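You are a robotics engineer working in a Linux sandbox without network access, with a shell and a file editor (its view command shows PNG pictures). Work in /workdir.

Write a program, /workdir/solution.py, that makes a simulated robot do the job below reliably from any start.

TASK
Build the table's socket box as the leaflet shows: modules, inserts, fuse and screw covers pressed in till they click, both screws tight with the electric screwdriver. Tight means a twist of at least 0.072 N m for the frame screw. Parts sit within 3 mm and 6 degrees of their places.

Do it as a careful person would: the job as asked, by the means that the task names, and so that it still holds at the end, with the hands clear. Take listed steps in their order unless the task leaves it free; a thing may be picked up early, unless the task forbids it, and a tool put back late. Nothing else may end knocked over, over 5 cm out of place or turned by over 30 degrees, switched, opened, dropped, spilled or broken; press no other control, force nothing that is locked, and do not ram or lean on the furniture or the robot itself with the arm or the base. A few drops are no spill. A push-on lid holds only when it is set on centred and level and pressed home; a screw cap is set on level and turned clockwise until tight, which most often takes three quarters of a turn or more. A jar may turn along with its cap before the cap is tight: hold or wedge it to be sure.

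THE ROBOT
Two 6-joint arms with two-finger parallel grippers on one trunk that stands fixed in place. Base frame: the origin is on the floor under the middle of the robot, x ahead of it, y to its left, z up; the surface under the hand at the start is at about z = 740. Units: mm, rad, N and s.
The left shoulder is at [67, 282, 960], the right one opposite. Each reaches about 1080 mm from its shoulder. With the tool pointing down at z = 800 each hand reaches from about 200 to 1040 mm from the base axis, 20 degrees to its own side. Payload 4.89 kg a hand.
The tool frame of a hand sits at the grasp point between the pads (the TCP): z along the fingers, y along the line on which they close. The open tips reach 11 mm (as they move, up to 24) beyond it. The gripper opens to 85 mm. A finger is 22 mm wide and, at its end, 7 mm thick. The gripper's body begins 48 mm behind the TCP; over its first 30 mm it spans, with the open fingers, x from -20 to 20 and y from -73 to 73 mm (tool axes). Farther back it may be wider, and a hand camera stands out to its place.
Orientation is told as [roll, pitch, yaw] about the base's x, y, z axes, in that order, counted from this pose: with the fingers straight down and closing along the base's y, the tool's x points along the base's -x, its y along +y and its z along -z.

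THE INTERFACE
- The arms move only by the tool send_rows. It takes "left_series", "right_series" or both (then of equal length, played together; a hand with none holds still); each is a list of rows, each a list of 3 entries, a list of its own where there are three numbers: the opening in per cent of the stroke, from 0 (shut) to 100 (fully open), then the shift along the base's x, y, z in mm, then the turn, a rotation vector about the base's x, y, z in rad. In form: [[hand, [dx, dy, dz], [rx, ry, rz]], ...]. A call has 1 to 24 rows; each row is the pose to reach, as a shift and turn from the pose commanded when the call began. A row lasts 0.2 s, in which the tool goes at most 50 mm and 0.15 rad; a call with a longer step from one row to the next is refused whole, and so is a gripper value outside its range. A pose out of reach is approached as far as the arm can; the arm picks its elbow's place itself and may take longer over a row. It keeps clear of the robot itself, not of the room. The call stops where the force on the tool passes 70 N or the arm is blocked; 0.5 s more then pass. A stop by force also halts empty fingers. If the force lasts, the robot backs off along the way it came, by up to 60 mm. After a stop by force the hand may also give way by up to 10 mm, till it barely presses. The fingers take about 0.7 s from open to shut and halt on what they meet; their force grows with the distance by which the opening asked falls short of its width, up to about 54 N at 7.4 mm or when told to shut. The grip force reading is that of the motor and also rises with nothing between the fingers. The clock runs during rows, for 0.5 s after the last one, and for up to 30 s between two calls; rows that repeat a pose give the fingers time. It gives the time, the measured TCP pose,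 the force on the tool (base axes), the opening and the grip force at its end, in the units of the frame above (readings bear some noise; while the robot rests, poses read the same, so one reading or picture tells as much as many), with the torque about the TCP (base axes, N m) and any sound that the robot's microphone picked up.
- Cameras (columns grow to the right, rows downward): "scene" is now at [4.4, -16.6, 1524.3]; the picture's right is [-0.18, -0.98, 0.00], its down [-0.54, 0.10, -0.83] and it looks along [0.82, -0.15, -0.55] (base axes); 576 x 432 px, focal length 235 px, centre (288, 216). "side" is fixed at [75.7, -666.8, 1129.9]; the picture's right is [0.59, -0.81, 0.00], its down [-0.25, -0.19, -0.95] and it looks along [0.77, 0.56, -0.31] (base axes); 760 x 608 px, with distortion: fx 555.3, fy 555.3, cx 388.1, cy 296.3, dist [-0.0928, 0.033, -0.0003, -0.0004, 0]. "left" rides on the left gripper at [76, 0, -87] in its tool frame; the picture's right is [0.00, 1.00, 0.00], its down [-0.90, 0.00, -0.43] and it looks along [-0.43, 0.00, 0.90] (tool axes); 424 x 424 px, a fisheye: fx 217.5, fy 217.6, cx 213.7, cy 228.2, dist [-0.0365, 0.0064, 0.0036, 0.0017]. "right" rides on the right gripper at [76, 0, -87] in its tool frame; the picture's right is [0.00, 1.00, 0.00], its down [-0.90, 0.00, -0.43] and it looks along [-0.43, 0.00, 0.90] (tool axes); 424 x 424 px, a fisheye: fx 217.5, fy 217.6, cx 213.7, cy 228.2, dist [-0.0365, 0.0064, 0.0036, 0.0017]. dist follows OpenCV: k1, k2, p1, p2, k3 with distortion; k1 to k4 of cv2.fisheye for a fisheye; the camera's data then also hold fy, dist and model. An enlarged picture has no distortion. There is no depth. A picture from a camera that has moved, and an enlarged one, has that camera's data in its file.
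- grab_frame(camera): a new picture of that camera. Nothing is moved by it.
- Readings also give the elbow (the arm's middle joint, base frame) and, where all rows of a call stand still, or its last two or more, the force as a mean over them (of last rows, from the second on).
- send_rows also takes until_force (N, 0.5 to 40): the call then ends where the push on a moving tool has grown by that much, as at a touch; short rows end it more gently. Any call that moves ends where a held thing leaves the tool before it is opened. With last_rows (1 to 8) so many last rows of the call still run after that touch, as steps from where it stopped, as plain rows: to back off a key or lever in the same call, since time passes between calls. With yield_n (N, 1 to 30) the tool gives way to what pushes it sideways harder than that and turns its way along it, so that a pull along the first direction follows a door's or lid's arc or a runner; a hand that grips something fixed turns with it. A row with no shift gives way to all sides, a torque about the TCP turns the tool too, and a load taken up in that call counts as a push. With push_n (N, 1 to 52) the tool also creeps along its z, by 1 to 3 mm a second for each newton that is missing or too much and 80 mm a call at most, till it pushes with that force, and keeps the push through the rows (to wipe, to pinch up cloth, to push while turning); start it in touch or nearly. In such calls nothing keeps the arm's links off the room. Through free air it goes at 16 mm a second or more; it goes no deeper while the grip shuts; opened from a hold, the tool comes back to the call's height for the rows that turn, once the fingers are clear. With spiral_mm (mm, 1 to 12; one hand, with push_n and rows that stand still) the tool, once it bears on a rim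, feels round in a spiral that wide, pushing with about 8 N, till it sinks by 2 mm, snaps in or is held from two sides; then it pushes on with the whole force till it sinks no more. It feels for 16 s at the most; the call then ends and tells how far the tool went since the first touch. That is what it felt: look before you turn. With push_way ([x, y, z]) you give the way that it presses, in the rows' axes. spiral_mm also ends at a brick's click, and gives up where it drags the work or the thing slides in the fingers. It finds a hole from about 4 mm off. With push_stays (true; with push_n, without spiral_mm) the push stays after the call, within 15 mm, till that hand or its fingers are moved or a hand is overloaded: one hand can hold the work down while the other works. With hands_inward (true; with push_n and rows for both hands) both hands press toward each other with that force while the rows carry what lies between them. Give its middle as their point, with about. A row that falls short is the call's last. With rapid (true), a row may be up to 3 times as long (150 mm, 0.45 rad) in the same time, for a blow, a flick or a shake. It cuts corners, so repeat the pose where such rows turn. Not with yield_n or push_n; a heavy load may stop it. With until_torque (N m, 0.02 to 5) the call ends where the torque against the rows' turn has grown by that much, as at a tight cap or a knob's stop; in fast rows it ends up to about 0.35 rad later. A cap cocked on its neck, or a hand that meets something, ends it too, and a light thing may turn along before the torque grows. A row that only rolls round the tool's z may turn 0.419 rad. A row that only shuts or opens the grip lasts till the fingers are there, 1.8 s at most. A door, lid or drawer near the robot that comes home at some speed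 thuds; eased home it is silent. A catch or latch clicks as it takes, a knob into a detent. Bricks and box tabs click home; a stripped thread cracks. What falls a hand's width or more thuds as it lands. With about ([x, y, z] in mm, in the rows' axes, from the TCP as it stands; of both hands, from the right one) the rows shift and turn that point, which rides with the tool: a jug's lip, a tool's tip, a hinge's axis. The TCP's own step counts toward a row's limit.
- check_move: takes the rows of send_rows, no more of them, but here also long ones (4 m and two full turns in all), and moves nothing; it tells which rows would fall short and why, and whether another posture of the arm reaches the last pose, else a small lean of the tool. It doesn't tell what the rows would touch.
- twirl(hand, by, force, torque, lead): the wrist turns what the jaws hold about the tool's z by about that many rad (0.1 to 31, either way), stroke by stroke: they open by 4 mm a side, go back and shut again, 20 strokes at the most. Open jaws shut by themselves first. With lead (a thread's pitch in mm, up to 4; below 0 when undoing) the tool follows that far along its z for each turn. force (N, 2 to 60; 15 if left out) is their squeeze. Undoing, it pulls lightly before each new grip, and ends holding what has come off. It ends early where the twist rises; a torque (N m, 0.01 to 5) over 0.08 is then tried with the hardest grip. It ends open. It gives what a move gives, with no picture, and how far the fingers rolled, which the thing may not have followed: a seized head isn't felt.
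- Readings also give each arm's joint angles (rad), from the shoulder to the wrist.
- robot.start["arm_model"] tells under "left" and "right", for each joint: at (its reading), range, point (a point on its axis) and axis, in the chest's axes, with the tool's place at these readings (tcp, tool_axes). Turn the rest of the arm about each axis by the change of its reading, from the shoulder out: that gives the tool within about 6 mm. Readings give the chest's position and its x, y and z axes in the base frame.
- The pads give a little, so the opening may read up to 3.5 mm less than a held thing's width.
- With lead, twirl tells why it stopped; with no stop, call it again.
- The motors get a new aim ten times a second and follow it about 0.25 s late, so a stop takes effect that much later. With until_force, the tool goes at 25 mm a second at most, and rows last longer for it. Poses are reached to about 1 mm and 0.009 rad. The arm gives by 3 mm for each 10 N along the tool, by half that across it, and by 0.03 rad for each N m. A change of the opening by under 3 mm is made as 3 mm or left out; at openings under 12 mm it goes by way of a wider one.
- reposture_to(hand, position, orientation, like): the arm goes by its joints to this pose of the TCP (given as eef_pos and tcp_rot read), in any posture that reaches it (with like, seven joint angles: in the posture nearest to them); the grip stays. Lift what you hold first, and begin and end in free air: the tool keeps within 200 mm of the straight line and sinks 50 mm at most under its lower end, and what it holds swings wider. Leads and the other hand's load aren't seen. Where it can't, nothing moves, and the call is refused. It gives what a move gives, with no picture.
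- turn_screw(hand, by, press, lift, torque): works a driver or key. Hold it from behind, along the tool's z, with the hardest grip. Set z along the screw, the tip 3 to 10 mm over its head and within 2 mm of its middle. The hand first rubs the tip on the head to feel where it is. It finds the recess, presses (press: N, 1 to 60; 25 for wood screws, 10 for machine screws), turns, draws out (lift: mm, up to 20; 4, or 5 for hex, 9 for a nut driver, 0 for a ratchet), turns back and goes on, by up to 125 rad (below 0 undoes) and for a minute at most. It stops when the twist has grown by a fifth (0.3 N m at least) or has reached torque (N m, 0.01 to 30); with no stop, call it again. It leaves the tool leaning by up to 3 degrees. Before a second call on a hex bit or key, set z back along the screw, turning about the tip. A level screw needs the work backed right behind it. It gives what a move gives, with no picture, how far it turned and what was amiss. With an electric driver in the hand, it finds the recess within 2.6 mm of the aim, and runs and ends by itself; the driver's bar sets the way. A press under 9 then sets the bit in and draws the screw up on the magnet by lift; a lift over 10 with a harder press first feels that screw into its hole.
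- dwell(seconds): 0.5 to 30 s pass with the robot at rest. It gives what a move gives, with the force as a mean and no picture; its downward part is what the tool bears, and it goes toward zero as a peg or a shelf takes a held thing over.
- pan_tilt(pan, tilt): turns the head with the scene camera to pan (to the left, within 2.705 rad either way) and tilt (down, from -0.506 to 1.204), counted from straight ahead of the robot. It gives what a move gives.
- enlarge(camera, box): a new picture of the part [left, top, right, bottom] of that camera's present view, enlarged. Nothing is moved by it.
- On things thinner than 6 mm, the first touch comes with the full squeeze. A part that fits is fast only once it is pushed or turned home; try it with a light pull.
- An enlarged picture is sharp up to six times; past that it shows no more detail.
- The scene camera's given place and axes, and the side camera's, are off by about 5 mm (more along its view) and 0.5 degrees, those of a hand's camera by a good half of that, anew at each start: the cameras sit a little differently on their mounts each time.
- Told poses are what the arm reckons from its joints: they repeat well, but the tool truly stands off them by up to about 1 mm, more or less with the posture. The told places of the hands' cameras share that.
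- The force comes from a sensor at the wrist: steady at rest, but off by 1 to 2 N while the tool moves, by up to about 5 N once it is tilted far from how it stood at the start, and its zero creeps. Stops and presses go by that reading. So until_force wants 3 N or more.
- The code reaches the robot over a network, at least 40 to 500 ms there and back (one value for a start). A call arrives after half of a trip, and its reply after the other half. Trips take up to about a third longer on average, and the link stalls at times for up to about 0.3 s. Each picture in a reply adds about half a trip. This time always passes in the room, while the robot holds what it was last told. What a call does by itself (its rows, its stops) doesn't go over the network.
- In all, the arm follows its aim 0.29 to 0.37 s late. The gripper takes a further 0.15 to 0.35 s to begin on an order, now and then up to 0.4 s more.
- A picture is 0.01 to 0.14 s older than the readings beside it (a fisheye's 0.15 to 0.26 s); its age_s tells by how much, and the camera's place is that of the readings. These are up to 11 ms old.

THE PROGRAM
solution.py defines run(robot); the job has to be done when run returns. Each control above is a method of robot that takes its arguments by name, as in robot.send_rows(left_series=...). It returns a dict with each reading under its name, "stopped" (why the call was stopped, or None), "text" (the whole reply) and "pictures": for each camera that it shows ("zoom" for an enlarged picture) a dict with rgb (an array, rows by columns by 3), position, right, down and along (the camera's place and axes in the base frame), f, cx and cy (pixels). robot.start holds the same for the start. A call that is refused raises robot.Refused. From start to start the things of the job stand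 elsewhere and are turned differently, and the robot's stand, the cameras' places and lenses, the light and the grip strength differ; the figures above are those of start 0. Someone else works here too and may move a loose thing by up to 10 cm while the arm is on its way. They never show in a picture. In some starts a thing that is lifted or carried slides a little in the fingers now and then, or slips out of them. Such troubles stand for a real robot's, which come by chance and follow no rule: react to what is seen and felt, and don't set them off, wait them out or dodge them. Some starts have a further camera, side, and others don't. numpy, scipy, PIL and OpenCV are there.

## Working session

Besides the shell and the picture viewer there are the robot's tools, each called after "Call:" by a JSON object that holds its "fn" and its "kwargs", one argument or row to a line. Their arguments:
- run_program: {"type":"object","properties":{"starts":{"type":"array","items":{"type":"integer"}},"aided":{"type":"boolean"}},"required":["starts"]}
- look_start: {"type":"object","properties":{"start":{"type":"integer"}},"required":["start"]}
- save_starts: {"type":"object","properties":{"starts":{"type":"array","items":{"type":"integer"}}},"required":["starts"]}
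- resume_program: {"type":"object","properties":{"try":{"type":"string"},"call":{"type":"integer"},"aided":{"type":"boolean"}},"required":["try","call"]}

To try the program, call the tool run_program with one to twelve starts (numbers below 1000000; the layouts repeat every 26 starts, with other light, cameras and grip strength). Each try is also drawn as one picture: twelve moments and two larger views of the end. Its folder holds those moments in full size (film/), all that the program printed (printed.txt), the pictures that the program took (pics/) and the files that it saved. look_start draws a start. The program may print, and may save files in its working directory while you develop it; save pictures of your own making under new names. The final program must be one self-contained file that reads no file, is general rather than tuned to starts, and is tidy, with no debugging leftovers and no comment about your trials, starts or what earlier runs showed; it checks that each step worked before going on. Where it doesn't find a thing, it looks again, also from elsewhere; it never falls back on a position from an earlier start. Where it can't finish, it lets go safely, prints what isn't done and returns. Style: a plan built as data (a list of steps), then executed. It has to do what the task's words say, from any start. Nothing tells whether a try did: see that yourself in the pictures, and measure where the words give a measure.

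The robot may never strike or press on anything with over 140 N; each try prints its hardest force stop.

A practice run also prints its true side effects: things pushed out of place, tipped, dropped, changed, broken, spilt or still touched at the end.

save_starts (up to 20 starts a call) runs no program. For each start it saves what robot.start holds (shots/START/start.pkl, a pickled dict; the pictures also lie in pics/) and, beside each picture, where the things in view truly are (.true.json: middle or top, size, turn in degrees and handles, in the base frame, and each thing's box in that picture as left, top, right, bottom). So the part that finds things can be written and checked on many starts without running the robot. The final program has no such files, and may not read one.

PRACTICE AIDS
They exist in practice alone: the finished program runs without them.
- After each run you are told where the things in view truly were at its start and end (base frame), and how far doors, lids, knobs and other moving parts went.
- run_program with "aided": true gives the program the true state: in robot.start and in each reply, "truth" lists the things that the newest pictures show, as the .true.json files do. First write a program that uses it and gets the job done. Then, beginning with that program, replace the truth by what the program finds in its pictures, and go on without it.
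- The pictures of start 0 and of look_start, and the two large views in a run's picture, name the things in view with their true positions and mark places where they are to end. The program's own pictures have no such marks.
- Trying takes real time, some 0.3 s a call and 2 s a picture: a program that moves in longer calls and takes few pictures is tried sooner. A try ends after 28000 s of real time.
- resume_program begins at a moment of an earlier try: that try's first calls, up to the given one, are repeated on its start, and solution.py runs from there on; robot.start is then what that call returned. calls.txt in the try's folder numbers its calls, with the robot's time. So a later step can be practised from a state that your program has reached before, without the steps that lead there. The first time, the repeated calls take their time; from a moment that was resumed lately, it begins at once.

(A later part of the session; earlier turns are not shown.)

```bash
cd /workdir && cat src/20_robot.py src/30_shapes.py
```

```text
# ----------------------------------------------------------------------------
# The robot: kinematics, body, motion and cameras
# ----------------------------------------------------------------------------

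SIDES = {"right": 1.0, "left": -1.0}
ARM_BASE = np.array([60.0, -420.0, 960.0])      # of the right arm; the left is its mirror image
UPPER_ARM, FOREARM, SIDE_STEP, WRIST_LINK, TOOL_LENGTH = 425.0, 392.0, 134.0, 100.0, 242.0
MAX_STRETCH, MAX_ROLL = 808.0, 2.95
STROKE, PAD_HALF = 85.0, 11.0


def tip_length(opening):
    """How far the finger tips reach beyond the TCP at this opening."""
    return math.sqrt(57.15 ** 2 - (opening / 2 - 5.5) ** 2) - 32.3


class Posture:
    """The arm's posture for one or many tool poses, elbow up and wrist ahead."""

    def __init__(self, side, tools):
        flip = np.array([1, SIDES[side], 1])
        pointing, back = tools[..., :3, 2] * flip, tools[..., :3, 0] * flip
        wrist = tools[..., :3, 3] * flip - TOOL_LENGTH * pointing - ARM_BASE
        radius = np.maximum(np.hypot(wrist[..., 0], wrist[..., 1]), SIDE_STEP + 1)
        swing = np.arctan2(wrist[..., 1], wrist[..., 0]) - np.arcsin(SIDE_STEP / radius)
        ahead, inward = heading(swing), heading(swing + math.pi / 2)
        link = unit(np.cross(pointing, inward))
        knuckle = wrist - WRIST_LINK * link
        out, up = (knuckle * ahead).sum(-1), knuckle[..., 2]
        self.stretch = np.hypot(out, up)
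        cosine = (UPPER_ARM ** 2 + self.stretch ** 2 - FOREARM ** 2) / (2 * UPPER_ARM * self.stretch)
        lift = np.arctan2(up, out) + np.arccos(np.clip(cosine, -1, 1))
        elbow = UPPER_ARM * (np.cos(lift)[..., None] * ahead + np.sin(lift)[..., None] * Z)
        self.roll = np.arctan2(-(back * np.cross(pointing, link)).sum(-1), -(back * link).sum(-1))
        pitch = np.arctan2(link[..., 2], (link * ahead).sum(-1))
        self.ok = ((self.stretch < MAX_STRETCH) & (out > 180) & (np.abs(self.roll) < MAX_ROLL)
                   & (np.abs((pointing * inward).sum(-1)) < 0.9) & (pitch > -1.1) & (pitch < 1.5))
        forearm_end = knuckle - SIDE_STEP * inward
        joints = [wrist, wrist - 30 * pointing, wrist - 50 * link, knuckle + 25 * inward,
                  knuckle - 20 * inward, knuckle - 75 * inward]
        joints += [forearm_end + (elbow - forearm_end) * k for k in (0, 0.12, 0.24, 0.36, 0.5)]
        self.centres = (np.stack(joints, -2) + ARM_BASE) * flip
        self.radii = np.array([45, 45, 45, 50, 50, 55, 77, 55, 50, 50, 50.0])


def rolled_tools(side, positions, pointings, rolls):
    """Tool poses from their places, the way they point and the last joint's angle."""
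    pointings = unit(pointings)
    tools = pose(positions, tool_axes(np.cross(pointings, X + 0.3 * Z), pointings))
    extra = (rolls - Posture(side, tools).roll) * SIDES[side]
    return tools @ pose(axes=turn(extra[..., None] * Z))


@lru_cache(None)
def hand_balls(opening):
    """The gripper as balls (x, y, z, radius) in the tool frame; the first 28 are the pads."""
    half, tip, balls = opening / 2, tip_length(opening), []
    for sign in (-1, 1):
        for y in (half + 1.5, half + 5.5):
            balls += [(x, sign * y, tip - 1.5, 1.5) for x in (-9.9, 0, 9.9)]
            balls += [(x, sign * y, tip - z, 1.5) for x in (-9.9, 9.9) for z in (10, 20)]
    crank = 0.56 - math.asin((half - 5.5) / 57.15)
    coupler = np.linspace((half + 25.5, tip - 51), (30.6 + 31.8 * math.cos(crank), 31.8 * math.sin(crank) - 83.3), 5)
    for sign in (-1, 1):
        balls += [(x, sign * (half + 8), tip - z, 5) for x in (-5, 5) for z in (11, 21, 31)]
        balls += [(x, sign * (half + 7.5), tip - 44.5, 8) for x in (-13, 0, 13)]
        balls += [(x, sign * y, z, 10) for x in (-7, 7) for y, z in coupler]
    balls += [(0, 0, -72, 24), (0, -24, -80, 22), (0, 24, -80, 22), (-42, 0, -98, 21)]
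    balls += [(0, 0, z, 42) for z in (-128, -160, -195)]
    balls += [(82, 0, -98, 23), (52, 0, -113, 12)]
    return np.array(balls, float)


@dataclass
class Picture:
    """An undistorted picture; `place` is the camera's pose (x right, y down, z along)."""
    rgb: np.ndarray
    place: np.ndarray
    f: float
    centre: np.ndarray
    tool: np.ndarray = None         # the pose and opening of the hand that took it
    opening: float = STROKE
    table: np.ndarray = None        # the table's colour as this camera sees it
    cache: dict = field(default_factory=dict)

    @property
    def eye(self):
        return self.place[:3, 3]

    def project(self, points):
        local = (np.asarray(points, float) - self.eye) @ self.place[:3, :3]
        return self.f * local[..., :2] / np.maximum(local[..., 2:], 1.0) + self.centre

    def inside(self, pixels, border=3):
        size = np.array(self.rgb.shape[1::-1])
        return ((pixels >= border) & (pixels < size - 1 - border)).all(-1)

    def scale(self, point):
        """Pixels to the millimetre at this point."""
        return self.f / max((point - self.eye) @ self.place[:3, 2], 1.0)


def ask(robot, control, **arguments):
    try:
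        return getattr(robot, control)(**arguments)
    except robot.Refused as refusal:
        raise Trouble(f"{control} was refused ({refusal})") from None


def camera_place(data):
    axes = np.stack([data["right"], data["down"], data["along"]], 1)
    return pose(data["position"], Rotation.from_matrix(axes).as_matrix())


class Arm:
    """One arm, with its gripper and its camera."""

    def __init__(self, robot, side):
        self.robot, self.side = robot, side
        self.lens = robot.start["pictures"][side]
        self.asked_opening = STROKE
        self.heard = ""
        self._read(robot.start)
        self.aim, self.readings = self.tool, 1
        self.mount = inverse(self.tool) @ camera_place(self.lens)
        self.camera_fix = np.eye(4)         # from the told to the true place of the camera
        self.table = None                   # the table's colour as this camera sees it
        self.held = None                    # the thing between the fingers

    @property
    def place(self):
        return self.tool

    @property
    def parked(self):
        return self.aim[0, 3] < 500

    def _read(self, reply):
        def get(name):
            return reply[f"{self.side}_{name}"]

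        self.tool = pose(get("eef_pos"), Rotation.from_euler("xyz", get("tcp_rot")).as_matrix() @ DOWN)
        self.force, self.torque = np.array(get("wrist_force")), np.array(get("wrist_torque"))
        self.opening = get("grip_width")
        self.stopped = reply["stopped"]
        self.text = reply["text"]  # dev
        self.heard += "".join(line for line in reply["text"].split("\n") if line.startswith("heard"))

    def send(self, tools, **options):
        """Plays these tool poses as rows; False if the call was stopped."""
        while len(tools):
            part, tools = tools[:20], tools[20:]
            rows = [[round(100 * self.asked_opening / STROKE, 2),
                     (t[:3, 3] - self.aim[:3, 3]).round(3).tolist(),
                     turn_vector(t[:3, :3] @ self.aim[:3, :3].T).round(5).tolist()] for t in part]
            self._read(ask(self.robot, "send_rows", **{f"{self.side}_series": rows}, **options))
            trace(self, part[-1], rows, options)
            # The commanded pose isn't told: the readings since the last stop are averaged for it.
            distance, angle = gap(part[-1], self.tool)
            lost = self.stopped or "push_n" in options or distance > 2.5 or angle > 0.03
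            self.readings = 1 if lost else min(self.readings + 1, 6)
            self.aim = between(part[-1], self.tool, 1 / self.readings)
            if self.stopped and (self.held or "left the tool" not in self.stopped):
                return False
            if self.stopped:        # the hand has only come clear of a thing, and goes on
                tools = [*part[np.argmin([np.dot(gap(t, self.tool), (1, 300)) for t in part]):], *tools]
        return True

    def line(self, goal, step=30.0, **options):
        """Moves straight to the goal, by rows of at most `step` mm."""
        distance, angle = gap(goal, self.aim)
        count = max(1, math.ceil(distance / step), math.ceil(angle / 0.12))
        return self.send([between(self.aim, goal, (k + 1) / count) for k in range(count)] + [goal], **options)

    def reach(self, goal, step=10.0):
        """Moves straight to the goal, also out of a push, in which the arm has given way."""
        for _ in range(10):
            if not self.line(goal, step):
                break
            if gap(goal, self.tool)[0] < 2.5:
                return
        raise Trouble(f"the {self.side} arm did not get through ({self.stopped})")

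    def rise(self, height, step=10.0):
        self.reach(shifted(self.aim, height * Z), step)

    def feel(self, depth, step=1.5, force=4.0):
        """Goes gently down by `depth` mm; True if it touched something on the way."""
        return not self.line(shifted(self.aim, -depth * Z), step, until_force=force)

    def touch(self, depth, step=1.5, force=3.0):
        """The tool's height where it meets something within `depth` mm, felt till that repeats; else None."""
        goal, lowest = shifted(self.aim, -depth * Z), np.inf
        while not self.line(goal, step, until_force=force) or self.tool[2, 3] > goal[2, 3] + 2.5:
            if self.tool[2, 3] > lowest - 0.5:
                return min(lowest, self.tool[2, 3])
            lowest, step = self.tool[2, 3], 0.6
        return None

    def push(self, force, rows=5, **options):
        """Presses straight down with this force."""
        self.send([self.aim] * rows, push_n=force, push_way=[0, 0, -1], **options)

    def grip(self, opening):
        """Opens or shuts the fingers, and gives the width that they come to."""
        self.asked_opening = float(np.clip(opening, 0, STROKE))
        self.send([self.aim])
        return self.opening

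    def camera(self, tool):
        return tool @ self.mount @ self.camera_fix

    def photo(self, point, radius):
        """An enlarged picture of the ball with this radius round the point."""
        local = point_of(inverse(self.camera(self.tool)), point)
        angle = math.atan2(math.hypot(*local[:2]), local[2])
        half = np.clip(self.lens["f"] * math.atan(radius / np.linalg.norm(local)), 36, 110)
        away = min(self.lens["f"] * angle * (1 - 0.035 * angle ** 2), 215 - 1.3 * half)
        spot = away * unit(local[:2]) + [self.lens["cx"], self.lens["cy"]]
        spot = np.clip(spot, half, np.array(self.lens["rgb"].shape[1::-1]) - half)
        box = [int(v) for v in (*(spot - half), *(spot + half))]
        data = ask(self.robot, "enlarge", camera=self.side, box=box)["pictures"]["zoom"]
        return Picture(np.asarray(data["rgb"]), self.camera(self.tool), data["f"],
                       np.array([data["cx"], data["cy"]]) - 0.5, self.tool, self.opening, self.table)


class Head:
    """The head's camera, which is never turned."""

    def __init__(self, robot):
        self.robot, lens = robot, robot.start["pictures"]["scene"]
        self.whole = Picture(np.asarray(lens["rgb"]), camera_place(lens), lens["f"], np.array([lens["cx"], lens["cy"]]))

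    def photo(self, point, arm):
        """An enlarged picture of what lies round the point, where this arm works."""
        half = np.array([44, 33])
        spot = np.clip(self.whole.project(point), half, self.whole.rgb.shape[1::-1] - half)
        box = [int(v) for v in (*(spot - half), *(spot + half))]
        data = ask(self.robot, "enlarge", camera="scene", box=box)["pictures"]["zoom"]
        rgb = np.asarray(data["rgb"])
        return Picture(rgb, camera_place(data), data["f"], np.array([data["cx"], data["cy"]]) - 0.5,
                       arm.tool, arm.opening, np.median(rgb[::4, ::4], (0, 1)) + 3)


# ----------------------------------------------------------------------------
# Shapes: the edges, colours and bulk of things, in their own frames
# ----------------------------------------------------------------------------

class Boxes:
    """Solid boxes, which block the view and the way."""

    def __init__(self, poses=(), halves=()):
        self.poses, self.halves = np.reshape(poses, (-1, 4, 4)), np.reshape(halves, (-1, 3))

    @staticmethod
    def between(low, high, axes=None):
        box = Boxes(pose(np.add(low, high) / 2), np.abs(np.subtract(high, low)) / 2)
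        return box.moved(pose(axes=axes))

    def __add__(self, other):
        return Boxes(np.concatenate([self.poses, other.poses]), np.concatenate([self.halves, other.halves]))

    def moved(self, t):
        return Boxes(t @ self.poses, self.halves)

    def grown(self, by):
        return Boxes(self.poses, np.maximum(self.halves + by, 0.01))

    def corners(self):
        signs = np.array(list(itertools.product((-1, 1), repeat=3)))
        return apply(self.poses, self.halves[:, None] * signs)

    def points(self, spacing=16.0):
        """Points throughout the boxes, their corners among them."""
        grids = [itertools.product(*(np.linspace(-h, h, 2 + int(2 * h / spacing)) for h in half))
                 for half in self.halves]
        return np.vstack([apply(box, list(points)) for box, points in zip(self.poses, grids)])

    def near(self, points, distance):
        """Those boxes that may come within this distance of the points."""
        points, corners = np.reshape(points, (-1, 3)), self.corners()
        keep = ((corners.min(1) < points.max(0) + distance) & (corners.max(1) > points.min(0) - distance)).all(1)
        return Boxes(self.poses[keep], self.halves[keep])

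    def distance(self, points, limit=70.0):
        """From each point to the nearest box, up to the limit; below zero inside one."""
        flat = points.reshape(-1, 3)
        least = np.array(np.broadcast_to(limit, points.shape[:-1]), float).ravel()
        close, corners = np.arange(len(flat)), self.corners()
        for k in np.argsort(-corners[..., 2].max(1)):
            low, high, box = corners[k].min(0), corners[k].max(0), self.poses[k]
            some = close = close[flat[close, 2] - least[close] < high[2]]
            for axis in (1, 0):
                some = some[np.abs(flat[some, axis] - box[axis, 3]) < (high - low)[axis] / 2 + least[some]]
            beyond = np.abs((flat[some] - box[:3, 3]) @ box[:3, :3]) - self.halves[k]
            outside = np.linalg.norm(np.maximum(beyond, 0), axis=1)
            least[some] = np.minimum(least[some], outside + np.minimum(beyond.max(1), 0))
        return least.reshape(points.shape[:-1])

    def hide(self, points, eye):
        """Which of the points are hidden from the eye."""
        if not len(self.poses) or not len(points):
            return np.zeros(len(points), bool)
        back = inverse(self.poses)
        start = apply(back, points)
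        rays = point_of(back, eye)[:, None] - start
        rays = np.where(np.abs(rays) < 1e-9, 1e-9, rays)
        middle, spread = -start / rays, self.halves[:, None] / np.abs(rays)
        enter, leave = (middle - spread).max(-1), (middle + spread).min(-1)
        return ((enter < leave) & (leave > 0) & (enter < 1)).any(0)


def rectangle(half_x, half_y, x=0.0, y=0.0):
    return np.array([(-half_x, -half_y), (half_x, -half_y), (half_x, half_y), (-half_x, half_y)]) + (x, y)


def circle(radius, x=0.0, y=0.0):
    """A polygon whose sides touch the circle at their middles."""
    corners = heading(np.arange(24) * math.tau / 24)[:, :2]
    return corners * radius / math.cos(math.pi / 24) + (x, y)


def within(outline, point, margin):
    return cv2.pointPolygonTest(np.float32(outline), (float(point[0]), float(point[1])), True) > margin


class Shape:
    """A thing as the camera and the fingers meet it.

    edges: rows of the centre of the rounding (3), the direction (3), the normals of the two
    faces (3 each), the rounding's radius, and how clear the edge is when both faces show.
    spots: rows of a point on the surface (3) and its normal (3); colours: what each looks like.
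    tells: the point, normal and colour of those spots that show which way round it lies.
    """

    def __init__(self, spacing):
        self.spacing = spacing
        self.edges, self.spots, self.colours = np.zeros((0, 14)), np.zeros((0, 6)), np.zeros(0, "U12")
        self.boxes, self.tells = Boxes(), []

    @property
    def middle(self):
        return (self.edges[:, :3].min(0) + self.edges[:, :3].max(0)) / 2

    @property
    def size(self):
        return np.linalg.norm(np.ptp(self.edges[:, :3], axis=0))

    def edge(self, a, b, first, second, rounding=0.0, crease=None, inset=0.0):
        a, b, first, second = (np.asarray(v, float) for v in (a, b, first, second))
        length, way = np.linalg.norm(b - a) - 2 * inset, unit(b - a)
        count = np.clip(round(length / self.spacing), 1, 32)        # long edges must not outweigh the others
        start = a + inset * way - rounding * (first + second) / (1 + first @ second)
        crease = 1 / (1 + 3 * rounding ** 2) if crease is None else crease
        rows = [[*(start + way * length * (k + 0.5) / count), *way, *first, *second, rounding, crease]
                for k in range(count)]
        self.edges = np.vstack([self.edges, rows])
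        return self

    def spot(self, point, normal, colour):
        self.spots = np.vstack([self.spots, [*point, *normal]])
        self.colours = np.append(self.colours, colour)
        return self

    def tell(self, point, normal, colour):
        self.tells.append((np.array(point, float), normal, colour))
        return self

    @staticmethod
    def sides(outline, z):
        corners = np.column_stack([outline, np.full(len(outline), z)])
        return [(a, b, unit(np.cross(b - a, Z))) for a, b in zip(corners, np.roll(corners, -1, 0))]

    def rim(self, outline, z, up=1, outward=1, rounding=0.0):
        """The edge round a level face, or (outward -1) round a hole or (0) a print on it."""
        for a, b, normal in self.sides(outline, z):
            self.edge(a, b, up * Z, outward * normal if outward else up * Z, rounding,
                      inset=0 if len(outline) > 20 else rounding + 0.3)
        return self

    def face(self, outline, z, colour, up=1, margin=1.0):
        low, high = outline.min(0) + 1.5 * margin, outline.max(0) - 1.5 * margin
        counts = np.maximum(((high - low) / (2 * self.spacing)).round().astype(int) + 1, 2)
        for point in itertools.product(*map(np.linspace, low, high, counts)):
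            if within(outline, point, margin / 2):
                self.spot((*point, z), up * Z, colour)
        return self

    def walls(self, outline, low, high, colour, rounding=0.0):
        sides = self.sides(outline, 0)
        for (a, b, normal), (_, _, following) in zip(sides, sides[1:] + sides[:1]):
            if np.cross(normal, following)[2] > 0:
                self.edge(b + low * Z, b + high * Z, normal, following, rounding, inset=rounding + 0.3)
            count = max(1, round(np.linalg.norm(b - a) / (4 * self.spacing)))
            for k, level in itertools.product(range(count if colour else 0), (0.3, 0.7)):
                self.spot(a + (b - a) * (k + 0.5) / count + (low + level * (high - low)) * Z, normal, colour)
        return self

    def prism(self, outline, low, high, colour, rounding=0.0):
        self.rim(outline, high, 1, 1, rounding).rim(outline, low, -1, 1, rounding)
        self.face(outline, high, colour).face(outline, low, colour, -1)
        return self.walls(outline, low, high, colour, rounding)

    def solid(self, low, high, axes=None):
        self.boxes += Boxes.between(low, high, axes)
        return self

    def block(self, half_x, half_y, low, high, colour, rounding=0.0):
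        self.prism(rectangle(half_x, half_y), low, high, colour, rounding)
        return self.solid((-half_x, -half_y, low), (half_x, half_y, high))

    def turned(self, profile, colour):
        """A body of revolution about z; the profile gives (radius, z) from the bottom up."""
        profile = np.array(profile, float)
        normals = unit(np.diff(profile, axis=0)[:, ::-1] * (1, -1))
        for (radius, z), below, above in zip(profile[1:], normals, normals[1:]):
            bend = below[0] * above[1] - below[1] * above[0]
            for a, b, out in self.sides(circle(radius), z) if bend > 0 else ():
                self.edge(a, b, below[0] * out + below[1] * Z, above[0] * out + above[1] * Z, crease=bend ** 4)
        for (radius, low), (upper, high), normal in zip(profile, profile[1:], normals):
            count = round(math.hypot(upper - radius, high - low) / (2 * self.spacing))
            for k, out in itertools.product((np.arange(count) + 0.5) / max(count, 1), heading(np.arange(10) * 0.628)):
                self.spot((radius + k * (upper - radius)) * out + (low + k * (high - low)) * Z,
                          normal[0] * out + normal[1] * Z, colour)
            for angle in np.arange(4) * math.pi / 2 if radius == upper else ():
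                first, second = heading(angle), heading(angle + math.pi / 2)
                corner = radius * (first + second)
                self.edge(corner + low * Z, corner + high * Z, first, second, radius, crease=0, inset=0.2)
                self.solid((-0.92 * radius, -0.38 * radius, low), (0.92 * radius, 0.38 * radius, high),
                           turn(angle / 2 * Z))
        return self

    def blank(self, outline, z):
        """Leaves open what this part of the top face looks like."""
        keep = [normal_z < 0.9 or abs(height - z) > 4 or not within(outline, (x, y), -1)
                for x, y, height, _, _, normal_z in self.spots]
        self.spots, self.colours = self.spots[keep], self.colours[keep]
        return self

    def mark(self, outline, z, colour=None, hole=False):
        """A print on the top face, or a hole in it."""
        self.blank(outline, z).rim(outline, z, outward=-1 if hole else 0)
        return self.face(outline, z, colour) if colour else self

    def add(self, other, place):
        """Takes in another shape, which stands at this place."""
        for name in ("edges", "spots"):
            rows = getattr(other, name).copy()
            for first in range(0, min(12, rows.shape[1]), 3):
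                rows[:, first:first + 3] = rows[:, first:first + 3] @ place[:3, :3].T
            rows[:, :3] += place[:3, 3]
            setattr(self, name, np.vstack([getattr(self, name), rows]))
        self.colours = np.concatenate([self.colours, other.colours])
        self.boxes += other.boxes.moved(place)
        return self
```

```bash
cd /workdir && cat src/55_bench.py; grep -n "pop" runs/0[6-8]*/trace.txt | cut -c1-220 | head -50
```

```text
# ----------------------------------------------------------------------------
# The bench: what is known about the things, and how to go and look at them
# ----------------------------------------------------------------------------

THINGS = ["leaflet", "stand", "driver", "housing", "frame", "block", "switch", "mains 1", "mains 2",
          "charger", "grey carrier", "beige carrier", "inlet", "grommet", "fuse", "blue insert",
          "yellow insert", "purple insert", "green insert", "cover 1", "cover 2", "screw 1", "screw 2"]
DRIVER_SEAT = pose([0, 0, 82.5 - BIT])
LOOKING_DISTANCE = 165.0
BOUNCE = 120.0      # how far a small part may go if it falls out of the hand


class Thing:
    """One thing on the table. Once it sits in another, or in a hand, it goes where that one goes."""

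    def __init__(self, name):
        self.name, self.kind = name, KINDS[name.rstrip(" 12")]
        self.base, self.seat = None, None
        self.keyed = False      # whether it must keep its heading, although it looks the same either way
        self.clicked = False
        self.ground = TABLE     # the height of what it lies on
        self.lodged = False     # whether it is caught on the rim of its place
        self.upset = False      # whether it is in doubt how it lies
        self.last = None        # its pose when it got lost
        self.tried = []         # the tool poses in which it has been taken, or missed

    @property
    def place(self):
        return self.seat if self.base is None else self.base.place @ self.seat

    @property
    def root(self):
        return self if self.base is None else self.base.root

    @property
    def known(self):
        return self.seat is not None and (not isinstance(self.base, Thing) or self.base.known)

    def alike(self):
        return self.kind.alike()[:1 if self.keyed else None]

    def put(self, place, base=None):
        self.base, self.seat = base, place if base is None else inverse(base.place) @ place

    def lose(self):
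        self.last, self.upset, self.keyed, self.lodged, self.ground = self.place, True, False, False, TABLE
        self.put(None)

    def is_on(self, other):
        return self is other or isinstance(self.base, Thing) and self.base.is_on(other)


class Bench:
    def __init__(self, robot):
        self.arms = {side: Arm(robot, side) for side in SIDES}
        self.head = Head(robot)
        self.things = {name: Thing(name) for name in THINGS}
        self.top = None

    def __getitem__(self, name):
        return self.things[name]

    def movable(self):
        """The known parts that lie on the table."""
        return [thing for thing in self.things.values() if thing.kind.holds and thing.base is None and thing.known]

    def boxes(self, *without):
        """The bulk of all known things but these, and what sits on them."""
        known = [thing for thing in self.things.values() if thing.known and not any(map(thing.is_on, without))]
        return sum((thing.kind.shape.boxes.moved(thing.place) for thing in known), Boxes())

    def whole(self, thing):
        """The thing's shape together with all that sits on it."""
        shape = Shape(thing.kind.shape.spacing).add(thing.kind.shape, pose())
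        shape.tells = thing.kind.shape.tells
        for other in self.things.values():
            if other.base is thing:
                shape.add(self.whole(other), other.seat)
        return shape

    def travel(self, arm, goal):
        """Takes the hand to the goal through free air; the other arm keeps out of the way."""
        for other in self.arms.values():
            if other is not arm:
                self.park(other)
        self._go(arm, goal)

    def spread(self, arm, opening):
        """Opens or shuts the empty hand, where there is room for that."""
        balls = np.vstack([hand_balls(round(arm.opening)), hand_balls(opening)])
        if abs(arm.opening - opening) > 1:
            if clearance(arm.side, arm.aim[None], balls, self.boxes())[0] < 3:
                self.park(arm)
            arm.grip(opening)

    def park(self, arm):
        self._go(arm, pose([460, -450 * SIDES[arm.side], 1050], DOWN))

    def bare_way(self, thing, goal):
        """Two points by which a small thing is carried to the goal over bare table, so that a slip does least harm."""
        if thing.kind.shape.size > 100:
            return ()
        ground, reach = TopView.floor_plan()[::4, ::4], thing.kind.shape.size / 3 + 25
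        housing = self["housing"].kind.shape.boxes.moved(self["housing"].place)
        risk = 1 + sum(weight * (1 - room).clip(0, 1) for weight, room in (
            (6, self.boxes(thing).distance(ground) / reach), (12, housing.distance(ground) / reach),
            (8, self.top.inland(ground) / reach), (4, self.top.inland(ground) / BOUNCE)))
        points = np.vstack([thing.place[:2, 3], goal[:2], ground[18:58:4, 20:172:4, :2].reshape(-1, 2)])
        cells, legs = (points - ground[0, 0, :2])[:, ::-1] / 8, np.linalg.norm(points - points[:, None], axis=-1)
        costs = legs * sum(look_up(risk[None], 0, share * cells + (1 - share) * cells[:, None])
                           for share in np.linspace(0.02, 0.98, 25))
        total = costs[0, :, None] + costs + costs[:, 1]
        return points[[k for k in np.unravel_index(total.argmin(), total.shape) if k > 1]]

    def _go(self, arm, goal):
        distance, angle = gap(goal, arm.aim)
        if distance < 1 and angle < 0.01:
            return
        balls, boxes = hand_balls(round(arm.opening)), self.boxes(arm.held)
        if arm.held:
            load = apply(arm.held.seat, self.whole(arm.held).boxes.points())
            balls = np.vstack([balls, np.pad(load, ((0, 0), (0, 1)))])
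        vias = self.bare_way(arm.held, point_of(goal, arm.held.seat[:3, 3])) if arm.held and distance > 60 else ()
        rows = route(arm.side, arm.aim, goal, balls, boxes, arm.held is not None, vias)
        if rows is None:
            raise Trouble(f"the {arm.side} arm finds no free way")
        near = sum(distance < 45 and angle < 0.01 for distance, angle in (gap(row, goal) for row in rows[1:]))
        near *= balls_floor(goal, balls) < TABLE + 70       # low down, it may meet a thing that has been moved
        if not (arm.send(rows[:len(rows) - near]) and arm.send(rows[len(rows) - near:], until_force=9)):
            raise Trouble(f"the {arm.side} arm did not get through ({arm.stopped})")
        if gap(arm.tool, goal)[0] > 2.5:
            arm.reach(goal)

    def _overview(self, offset):
        """Pictures of the whole table from above; the cameras are set up on the way."""
        pictures = []
        for side, arm in self.arms.items():
            stations = [(770, 0.0, 715, y) for y in (520, 312, 104)] + [(900, 0.25, 955, y) for y in (104, 312, 520)]
            taken, ready = [], arm.table is not None
            self.spread(arm, STROKE)
            for x, lean, target, y in stations:
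                y = offset - y * SIDES[side]
                self.travel(arm, pose([x - abs(offset) / 2, y, 1035], turn(-lean * Y) @ DOWN))
                ready = ready or calibrate(arm)
                taken.append(arm.photo(np.array([target, y, TABLE + 10]), 165))
            arm.table = np.median([picture.rgb[120:300:4, 120:300:4] for picture in taken], (0, 1, 2)) + 3
            for picture in taken:
                picture.table, picture.place = arm.table, arm.camera(picture.tool)
            pictures += taken
        return pictures

    def _find(self, thing, pictures):
        """Looks for a thing all over the table. One that has fallen may also have come to rest on another."""
        kind, shape, boxes = thing.kind, self.whole(thing), self.boxes()
        top = TopView(pictures, boxes)
        place, score = top.find(kind, shape, kind.rests * thing.upset)
        note(f"found {thing.name} {score:.2f} {place is not None and place[:3, 3].round()}") if score < 0.6 or thing.upset else None
        thing.put(place)
        if thing.last is not None and thing.name == "frame" and score < 0.75:
            place, support = top.find_askew(kind, thing.last)
            note(f"found askew {support:.2f} {place[:3, 3].round()} {place[2, :3].round(2)}")
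            if support > kind.seen and place[2, 3] > TABLE + 9:
                thing.put(place, self["housing"])
                thing.lodged, thing.upset = True, False
        elif thing.upset and shape.size < 35:
            place, aloft = TopView(pictures, self.boxes(*self.movable())).find(kind, shape, kind.rests, TABLE + 48)
            note(f"found aloft {aloft:.2f} {place is not None and place[:3, 3].round()}")
            if aloft > score:
                column = place[:3, 3] * (1, 1, 0) + np.arange(TABLE + 20, TABLE + 70)[:, None] * Z
                solid = column[boxes.distance(column) < 3]
                if len(solid):
                    thing.ground = solid[-1, 2] - 2.5
                    thing.put(kind.rested(place, thing.ground))

    def survey(self, offset=0.0):
        """Finds every loose thing: where it was, or if that is in doubt, anywhere on the table."""
        pictures = self._overview(offset)
        self.top = TopView(pictures, Boxes())
        loose = [thing for thing in self.things.values() if thing.base is None or thing.lodged and thing.upset]
        for thing in loose:
            if thing.seat is not None:
                place, score = locate_in(pictures, self.boxes(thing), self.whole(thing), thing.place,
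                                         min(thing.kind.swing(thing.place), 0.1))
                thing.put(place)
                if score < thing.kind.seen or thing.upset:
                    thing.lose()
        for thing in loose:
            if thing.name == "driver" and thing.seat is None:
                stand = self["stand"]
                stand.put(stand.place @ stand.kind.alike()[int(stand.place[1, 0] > 0)])
                thing.put(stand.place @ DRIVER_SEAT, stand)
            elif thing.seat is None:
                self._find(thing, pictures)
            if thing.seat is None and thing.name in ("stand", "housing"):
                raise Trouble(f"the {thing.name} is not in sight")
        for picture in pictures:
            picture.cache.clear()

    def viewpoint(self, thing, points, directions):
        """An arm, its pose and one of the points to see the thing at, as nearly as can be from its direction."""
        boxes, others, best = self.boxes(), self.boxes(thing), (np.inf, None)
        for (side, arm), angle in itertools.product(self.arms.items(), (0.4, 0.15)):
            sight = np.array([-math.sin(angle), 0, math.cos(angle)])
            for point, direction in zip(points, directions):
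                eyes = point - LOOKING_DISTANCE * leanings() @ sight
                tools = pose(eyes - leanings() @ arm.mount[:3, 3], leanings())
                costs = (np.arccos((unit(eyes - point) @ direction).clip(-1, 1)) + 0.1 * arm.parked
                         + 0.03 * np.abs(Posture(side, tools).roll - Posture(side, arm.aim).roll)
                         + 0.1 * np.arccos(-tools[:, 2, 2].clip(-1, 1))
                         + 0.3 * ~Posture(side, shifted(tools, 50 * Z)).ok)
                order = [k for k in np.argsort(costs) if costs[k] < best[0]]
                free = clearance(side, tools[order], hand_balls(STROKE), boxes) > 12
                corners, close = point + 5 * np.array([X, -X, Y, -Y]) + 2 * Z, others.near(point, LOOKING_DISTANCE)
                for k in itertools.compress(order, free):
                    cost = costs[k] + close.hide(corners, eyes[k]).mean()
                    best = min(best, (cost, (arm, tools[k], point)), key=lambda pair: pair[0])
        if best[1] is None:
            raise Trouble(f"there is no place to see the {thing.name} from")
        return best[1]

    def look_at(self, thing, points, directions, margin):
        """Views of the thing from close by, from the handiest of these directions."""
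        arm, tool, point = self.viewpoint(thing, points, directions)
        self.travel(arm, tool)
        shape = thing.kind.shape
        ends = apply(thing.place, [-150 * X, 150 * X])
        points = [point_of(thing.place, shape.middle)] if shape.size < 100 else [point, *ends]
        self.looking = arm  # dev
        return [View(arm.photo(point, min(shape.size / 2 + margin, 90)), self.boxes(thing)) for point in points]

    def inspect(self, thing):
        """Looks closely at a loose thing, in doubt from all sides: just where it lies, and which way round.

        False if it is there, but lies in none of its usual ways, as when it leans on something.
        """
        if thing.seat is None:
            raise Trouble(f"the {thing.name} is not in sight")
        kind, shape = thing.kind, self.whole(thing)
        thing.put(kind.rested(thing.place, thing.ground))
        middle, before = point_of(thing.place, shape.middle), thing.place if thing.last is None else thing.last
        tells = [(point_of(thing.place, point), unit(thing.place[:3, :3] @ normal + Z))
                 for point, normal, _ in kind.shape.tells[:2] if thing.place[2, :3] @ normal > -0.5]
        views = self.look_at(thing, *zip(*(tells or [(middle, Z)])), 10)
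        place, score, lead = recognise(kind, shape, [thing.place], views, 6, before)
        note(f"  #{shot(f'inspect {thing.name} {score:.2f}', views[0], shape, thing.place, place)} inspect {thing.name} {score:.2f} lead {lead:.1f} {(place - thing.place)[:3, 3].round(1)} {true_of(self.looking, thing, place)}", 2)
        if thing.upset or lead < 1.2 or score < kind.seen + 0.2 * (len(kind.rests) > 1):
            way = thing.place[:3, np.abs(thing.place[2, :3]).argmin()]
            for side in (way, np.cross(way, Z), -way, np.cross(Z, way)):
                with suppress(Trouble):
                    views += self.look_at(thing, [middle], [unit(side + Z)], 24)
            guesses = kind.laid(thing.place, kind.rests, thing.ground)
            place, score, lead = recognise(kind, shape, guesses, views, 24, before, 1.5 * (not thing.upset))
            note(f"  #{[shot(f'round {thing.name} {score:.2f}', view, shape, thing.place, place) for view in views[1:]][0]} round {thing.name} {score:.2f} lead {lead:.1f} {(place - thing.place)[:3, 3].round(1)} {true_of(self.looking, thing, place)}")
            if score < kind.seen + 0.05:
                if thing.upset and thing.last is not None and score > 0.3:
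                    return False
                thing.lose()
                raise Trouble(f"the {thing.name} is not where it was")
        thing.put(kind.rested(place, thing.ground))
        thing.upset, thing.last = lead < 1.2, None
        return True

    def confirm(self, thing, pictures, reach=5.0):
        """Corrects the place of a thing that isn't held by these pictures, if it shows in them."""
        def within(reach, swing):
            return locate(shape, thing.place, views, reach, min(thing.kind.swing(thing.place), swing))

        if thing.base is None:
            thing.put(thing.kind.rested(thing.place, thing.ground))
        shape, views = self.whole(thing), [View(picture, self.boxes(thing)) for picture in pictures]
        if sum(len(view.outline(shape, thing.place)[0]) for view in views) < 25:
            return
        place, score = within(reach, 0.1)
        jump = shape.size < 100 and gap(place, thing.place)[0] > 2.5        # a glint or a shadow may have misled it
        for reach, swing, margin in ((1.5, 0.03, -0.08 * jump), (20, 0.3, 0.1)):
            if score < thing.kind.seen + 0.2 or margin < 0:
                other = within(reach, swing)
                place, score = other if other[1] > score + margin else (place, score)
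        if shape.size > 100:
            place = settle(shape, place, thing.place[2, 3], views)
        note(f"  #{shot(f'confirm {thing.name} {score:.2f}', views[0], shape, thing.place, place)} confirm {thing.name} {score:.2f} {(place - thing.place)[:3, 3].round(1)}", 1 + (score > thing.kind.seen + 0.1))
        if score < thing.kind.seen:
            raise Trouble(f"the {thing.name} is not where it was")
        thing.put(place, thing.base)
runs/072_start77/trace.txt:1068:      r n1 d[0. 0. 0.] at [892.6  74.4 817.3] err [-0.9  0.  -1.9] [-0.  9. -1.] F[ 0. -0.  0.] w23.9   ['heard: pop']
runs/072_start81/trace.txt:1107:      r n11 d[  0.    0.  -13.7] at [851.6 -88.6 826.2] err [ 0.25 -0.24  6.58] [3. 3. 1.] F[0. 1. 2.] w0.0 {'until_force': 4.0} stopped in row 8 (right hand): the force on the tool change
runs/072_start81/trace.txt:1109:  press right lean 0: first 0.5, at 20 N -0.2 [-4. -1. 19.] heard: popheard: snap
runs/072_start82/trace.txt:1086:      r n2 d[0.7 0.  6.4] at [ 832.5 -190.7  829.6] err [-1.59 -0.94 -2.96] [-1.  5.  3.] F[-0. -0. -1.] w0.0   ['heard: pop']
runs/072_start84/trace.txt:1099:      r n1 d[0. 0. 0.] at [801.8 211.  816.7] err [ 0.2 -0.4 -0.2] [ 2. -1. -2.] F[1. 4. 5.] w23.7   ['heard: pop']
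runs/072_start85/trace.txt:1019:      r n1 d[0. 0. 0.] at [ 796.8 -240.6  815.2] err [ 0.   0.  -0.1] [ 2.  0. -0.] F[ 0. -1.  1.] w24.8   ['heard: pop']
runs/075_start89/trace.txt:991:      l n1 d[0. 0. 0.] at [835.4 205.6 819.9] err [-0.1  0.   0. ] [-2. -0. -0.] F[-1.  1.  0.] w23.7   ['heard: pop']
runs/075_start92/trace.txt:1346:      r n1 d[0. 0. 0.] at [810.5 136.7 817.1] err [-0.5  0.1  0.7] [-0. -0.  0.] F[ 2. -1. -2.] w24.8   ['heard: pop']
runs/075_start94/trace.txt:1089:      r n2 d[-0.4 -0.3  6.3] at [ 847.4 -256.9  830. ] err [-0.91 -0.76 -2.81] [ 1.  7. -5.] F[-1.  1.  0.] w0.0   ['heard: pop']
runs/080_start104/trace.txt:1222:      r n1 d[0. 0. 0.] at [ 850.8 -245.6  817.3] err [0. 0. 0.] [ 2. -1. -0.] F[-1. -1.  0.] w24.9   ['heard: pop']
runs/080_start107/trace.txt:1431:      r n1 d[0. 0. 0.] at [852.5 -92.3 818.7] err [-0.1 -0.1  0. ] [ 2. -0.  0.] F[-1. -1.  1.] w23.7   ['heard: pop']
runs/080_start108/trace.txt:1085:      r n1 d[0. 0. 0.] at [825.6 121.8 819.3] err [ 0.1  0.  -1.1] [-0.  0. -0.] F[-0. -1.  0.] w23.5   ['heard: pop']
runs/080_start98/trace.txt:1105:      r n1 d[0. 0. 0.] at [ 794.  -162.9  816.9] err [ 0.1  0.1 -0.9] [-0.  9.  0.] F[-1. -0. -0.] w24.8   ['heard: pop']
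runs/080_start98/trace.txt:1114:      r n2 d[-0.3  0.2  7.3] at [ 792.8 -158.9  830.7] err [-1.23  0.26 -2.78] [-4.  2.  1.] F[-1. -0. -0.] w0.0   ['heard: pop']
```

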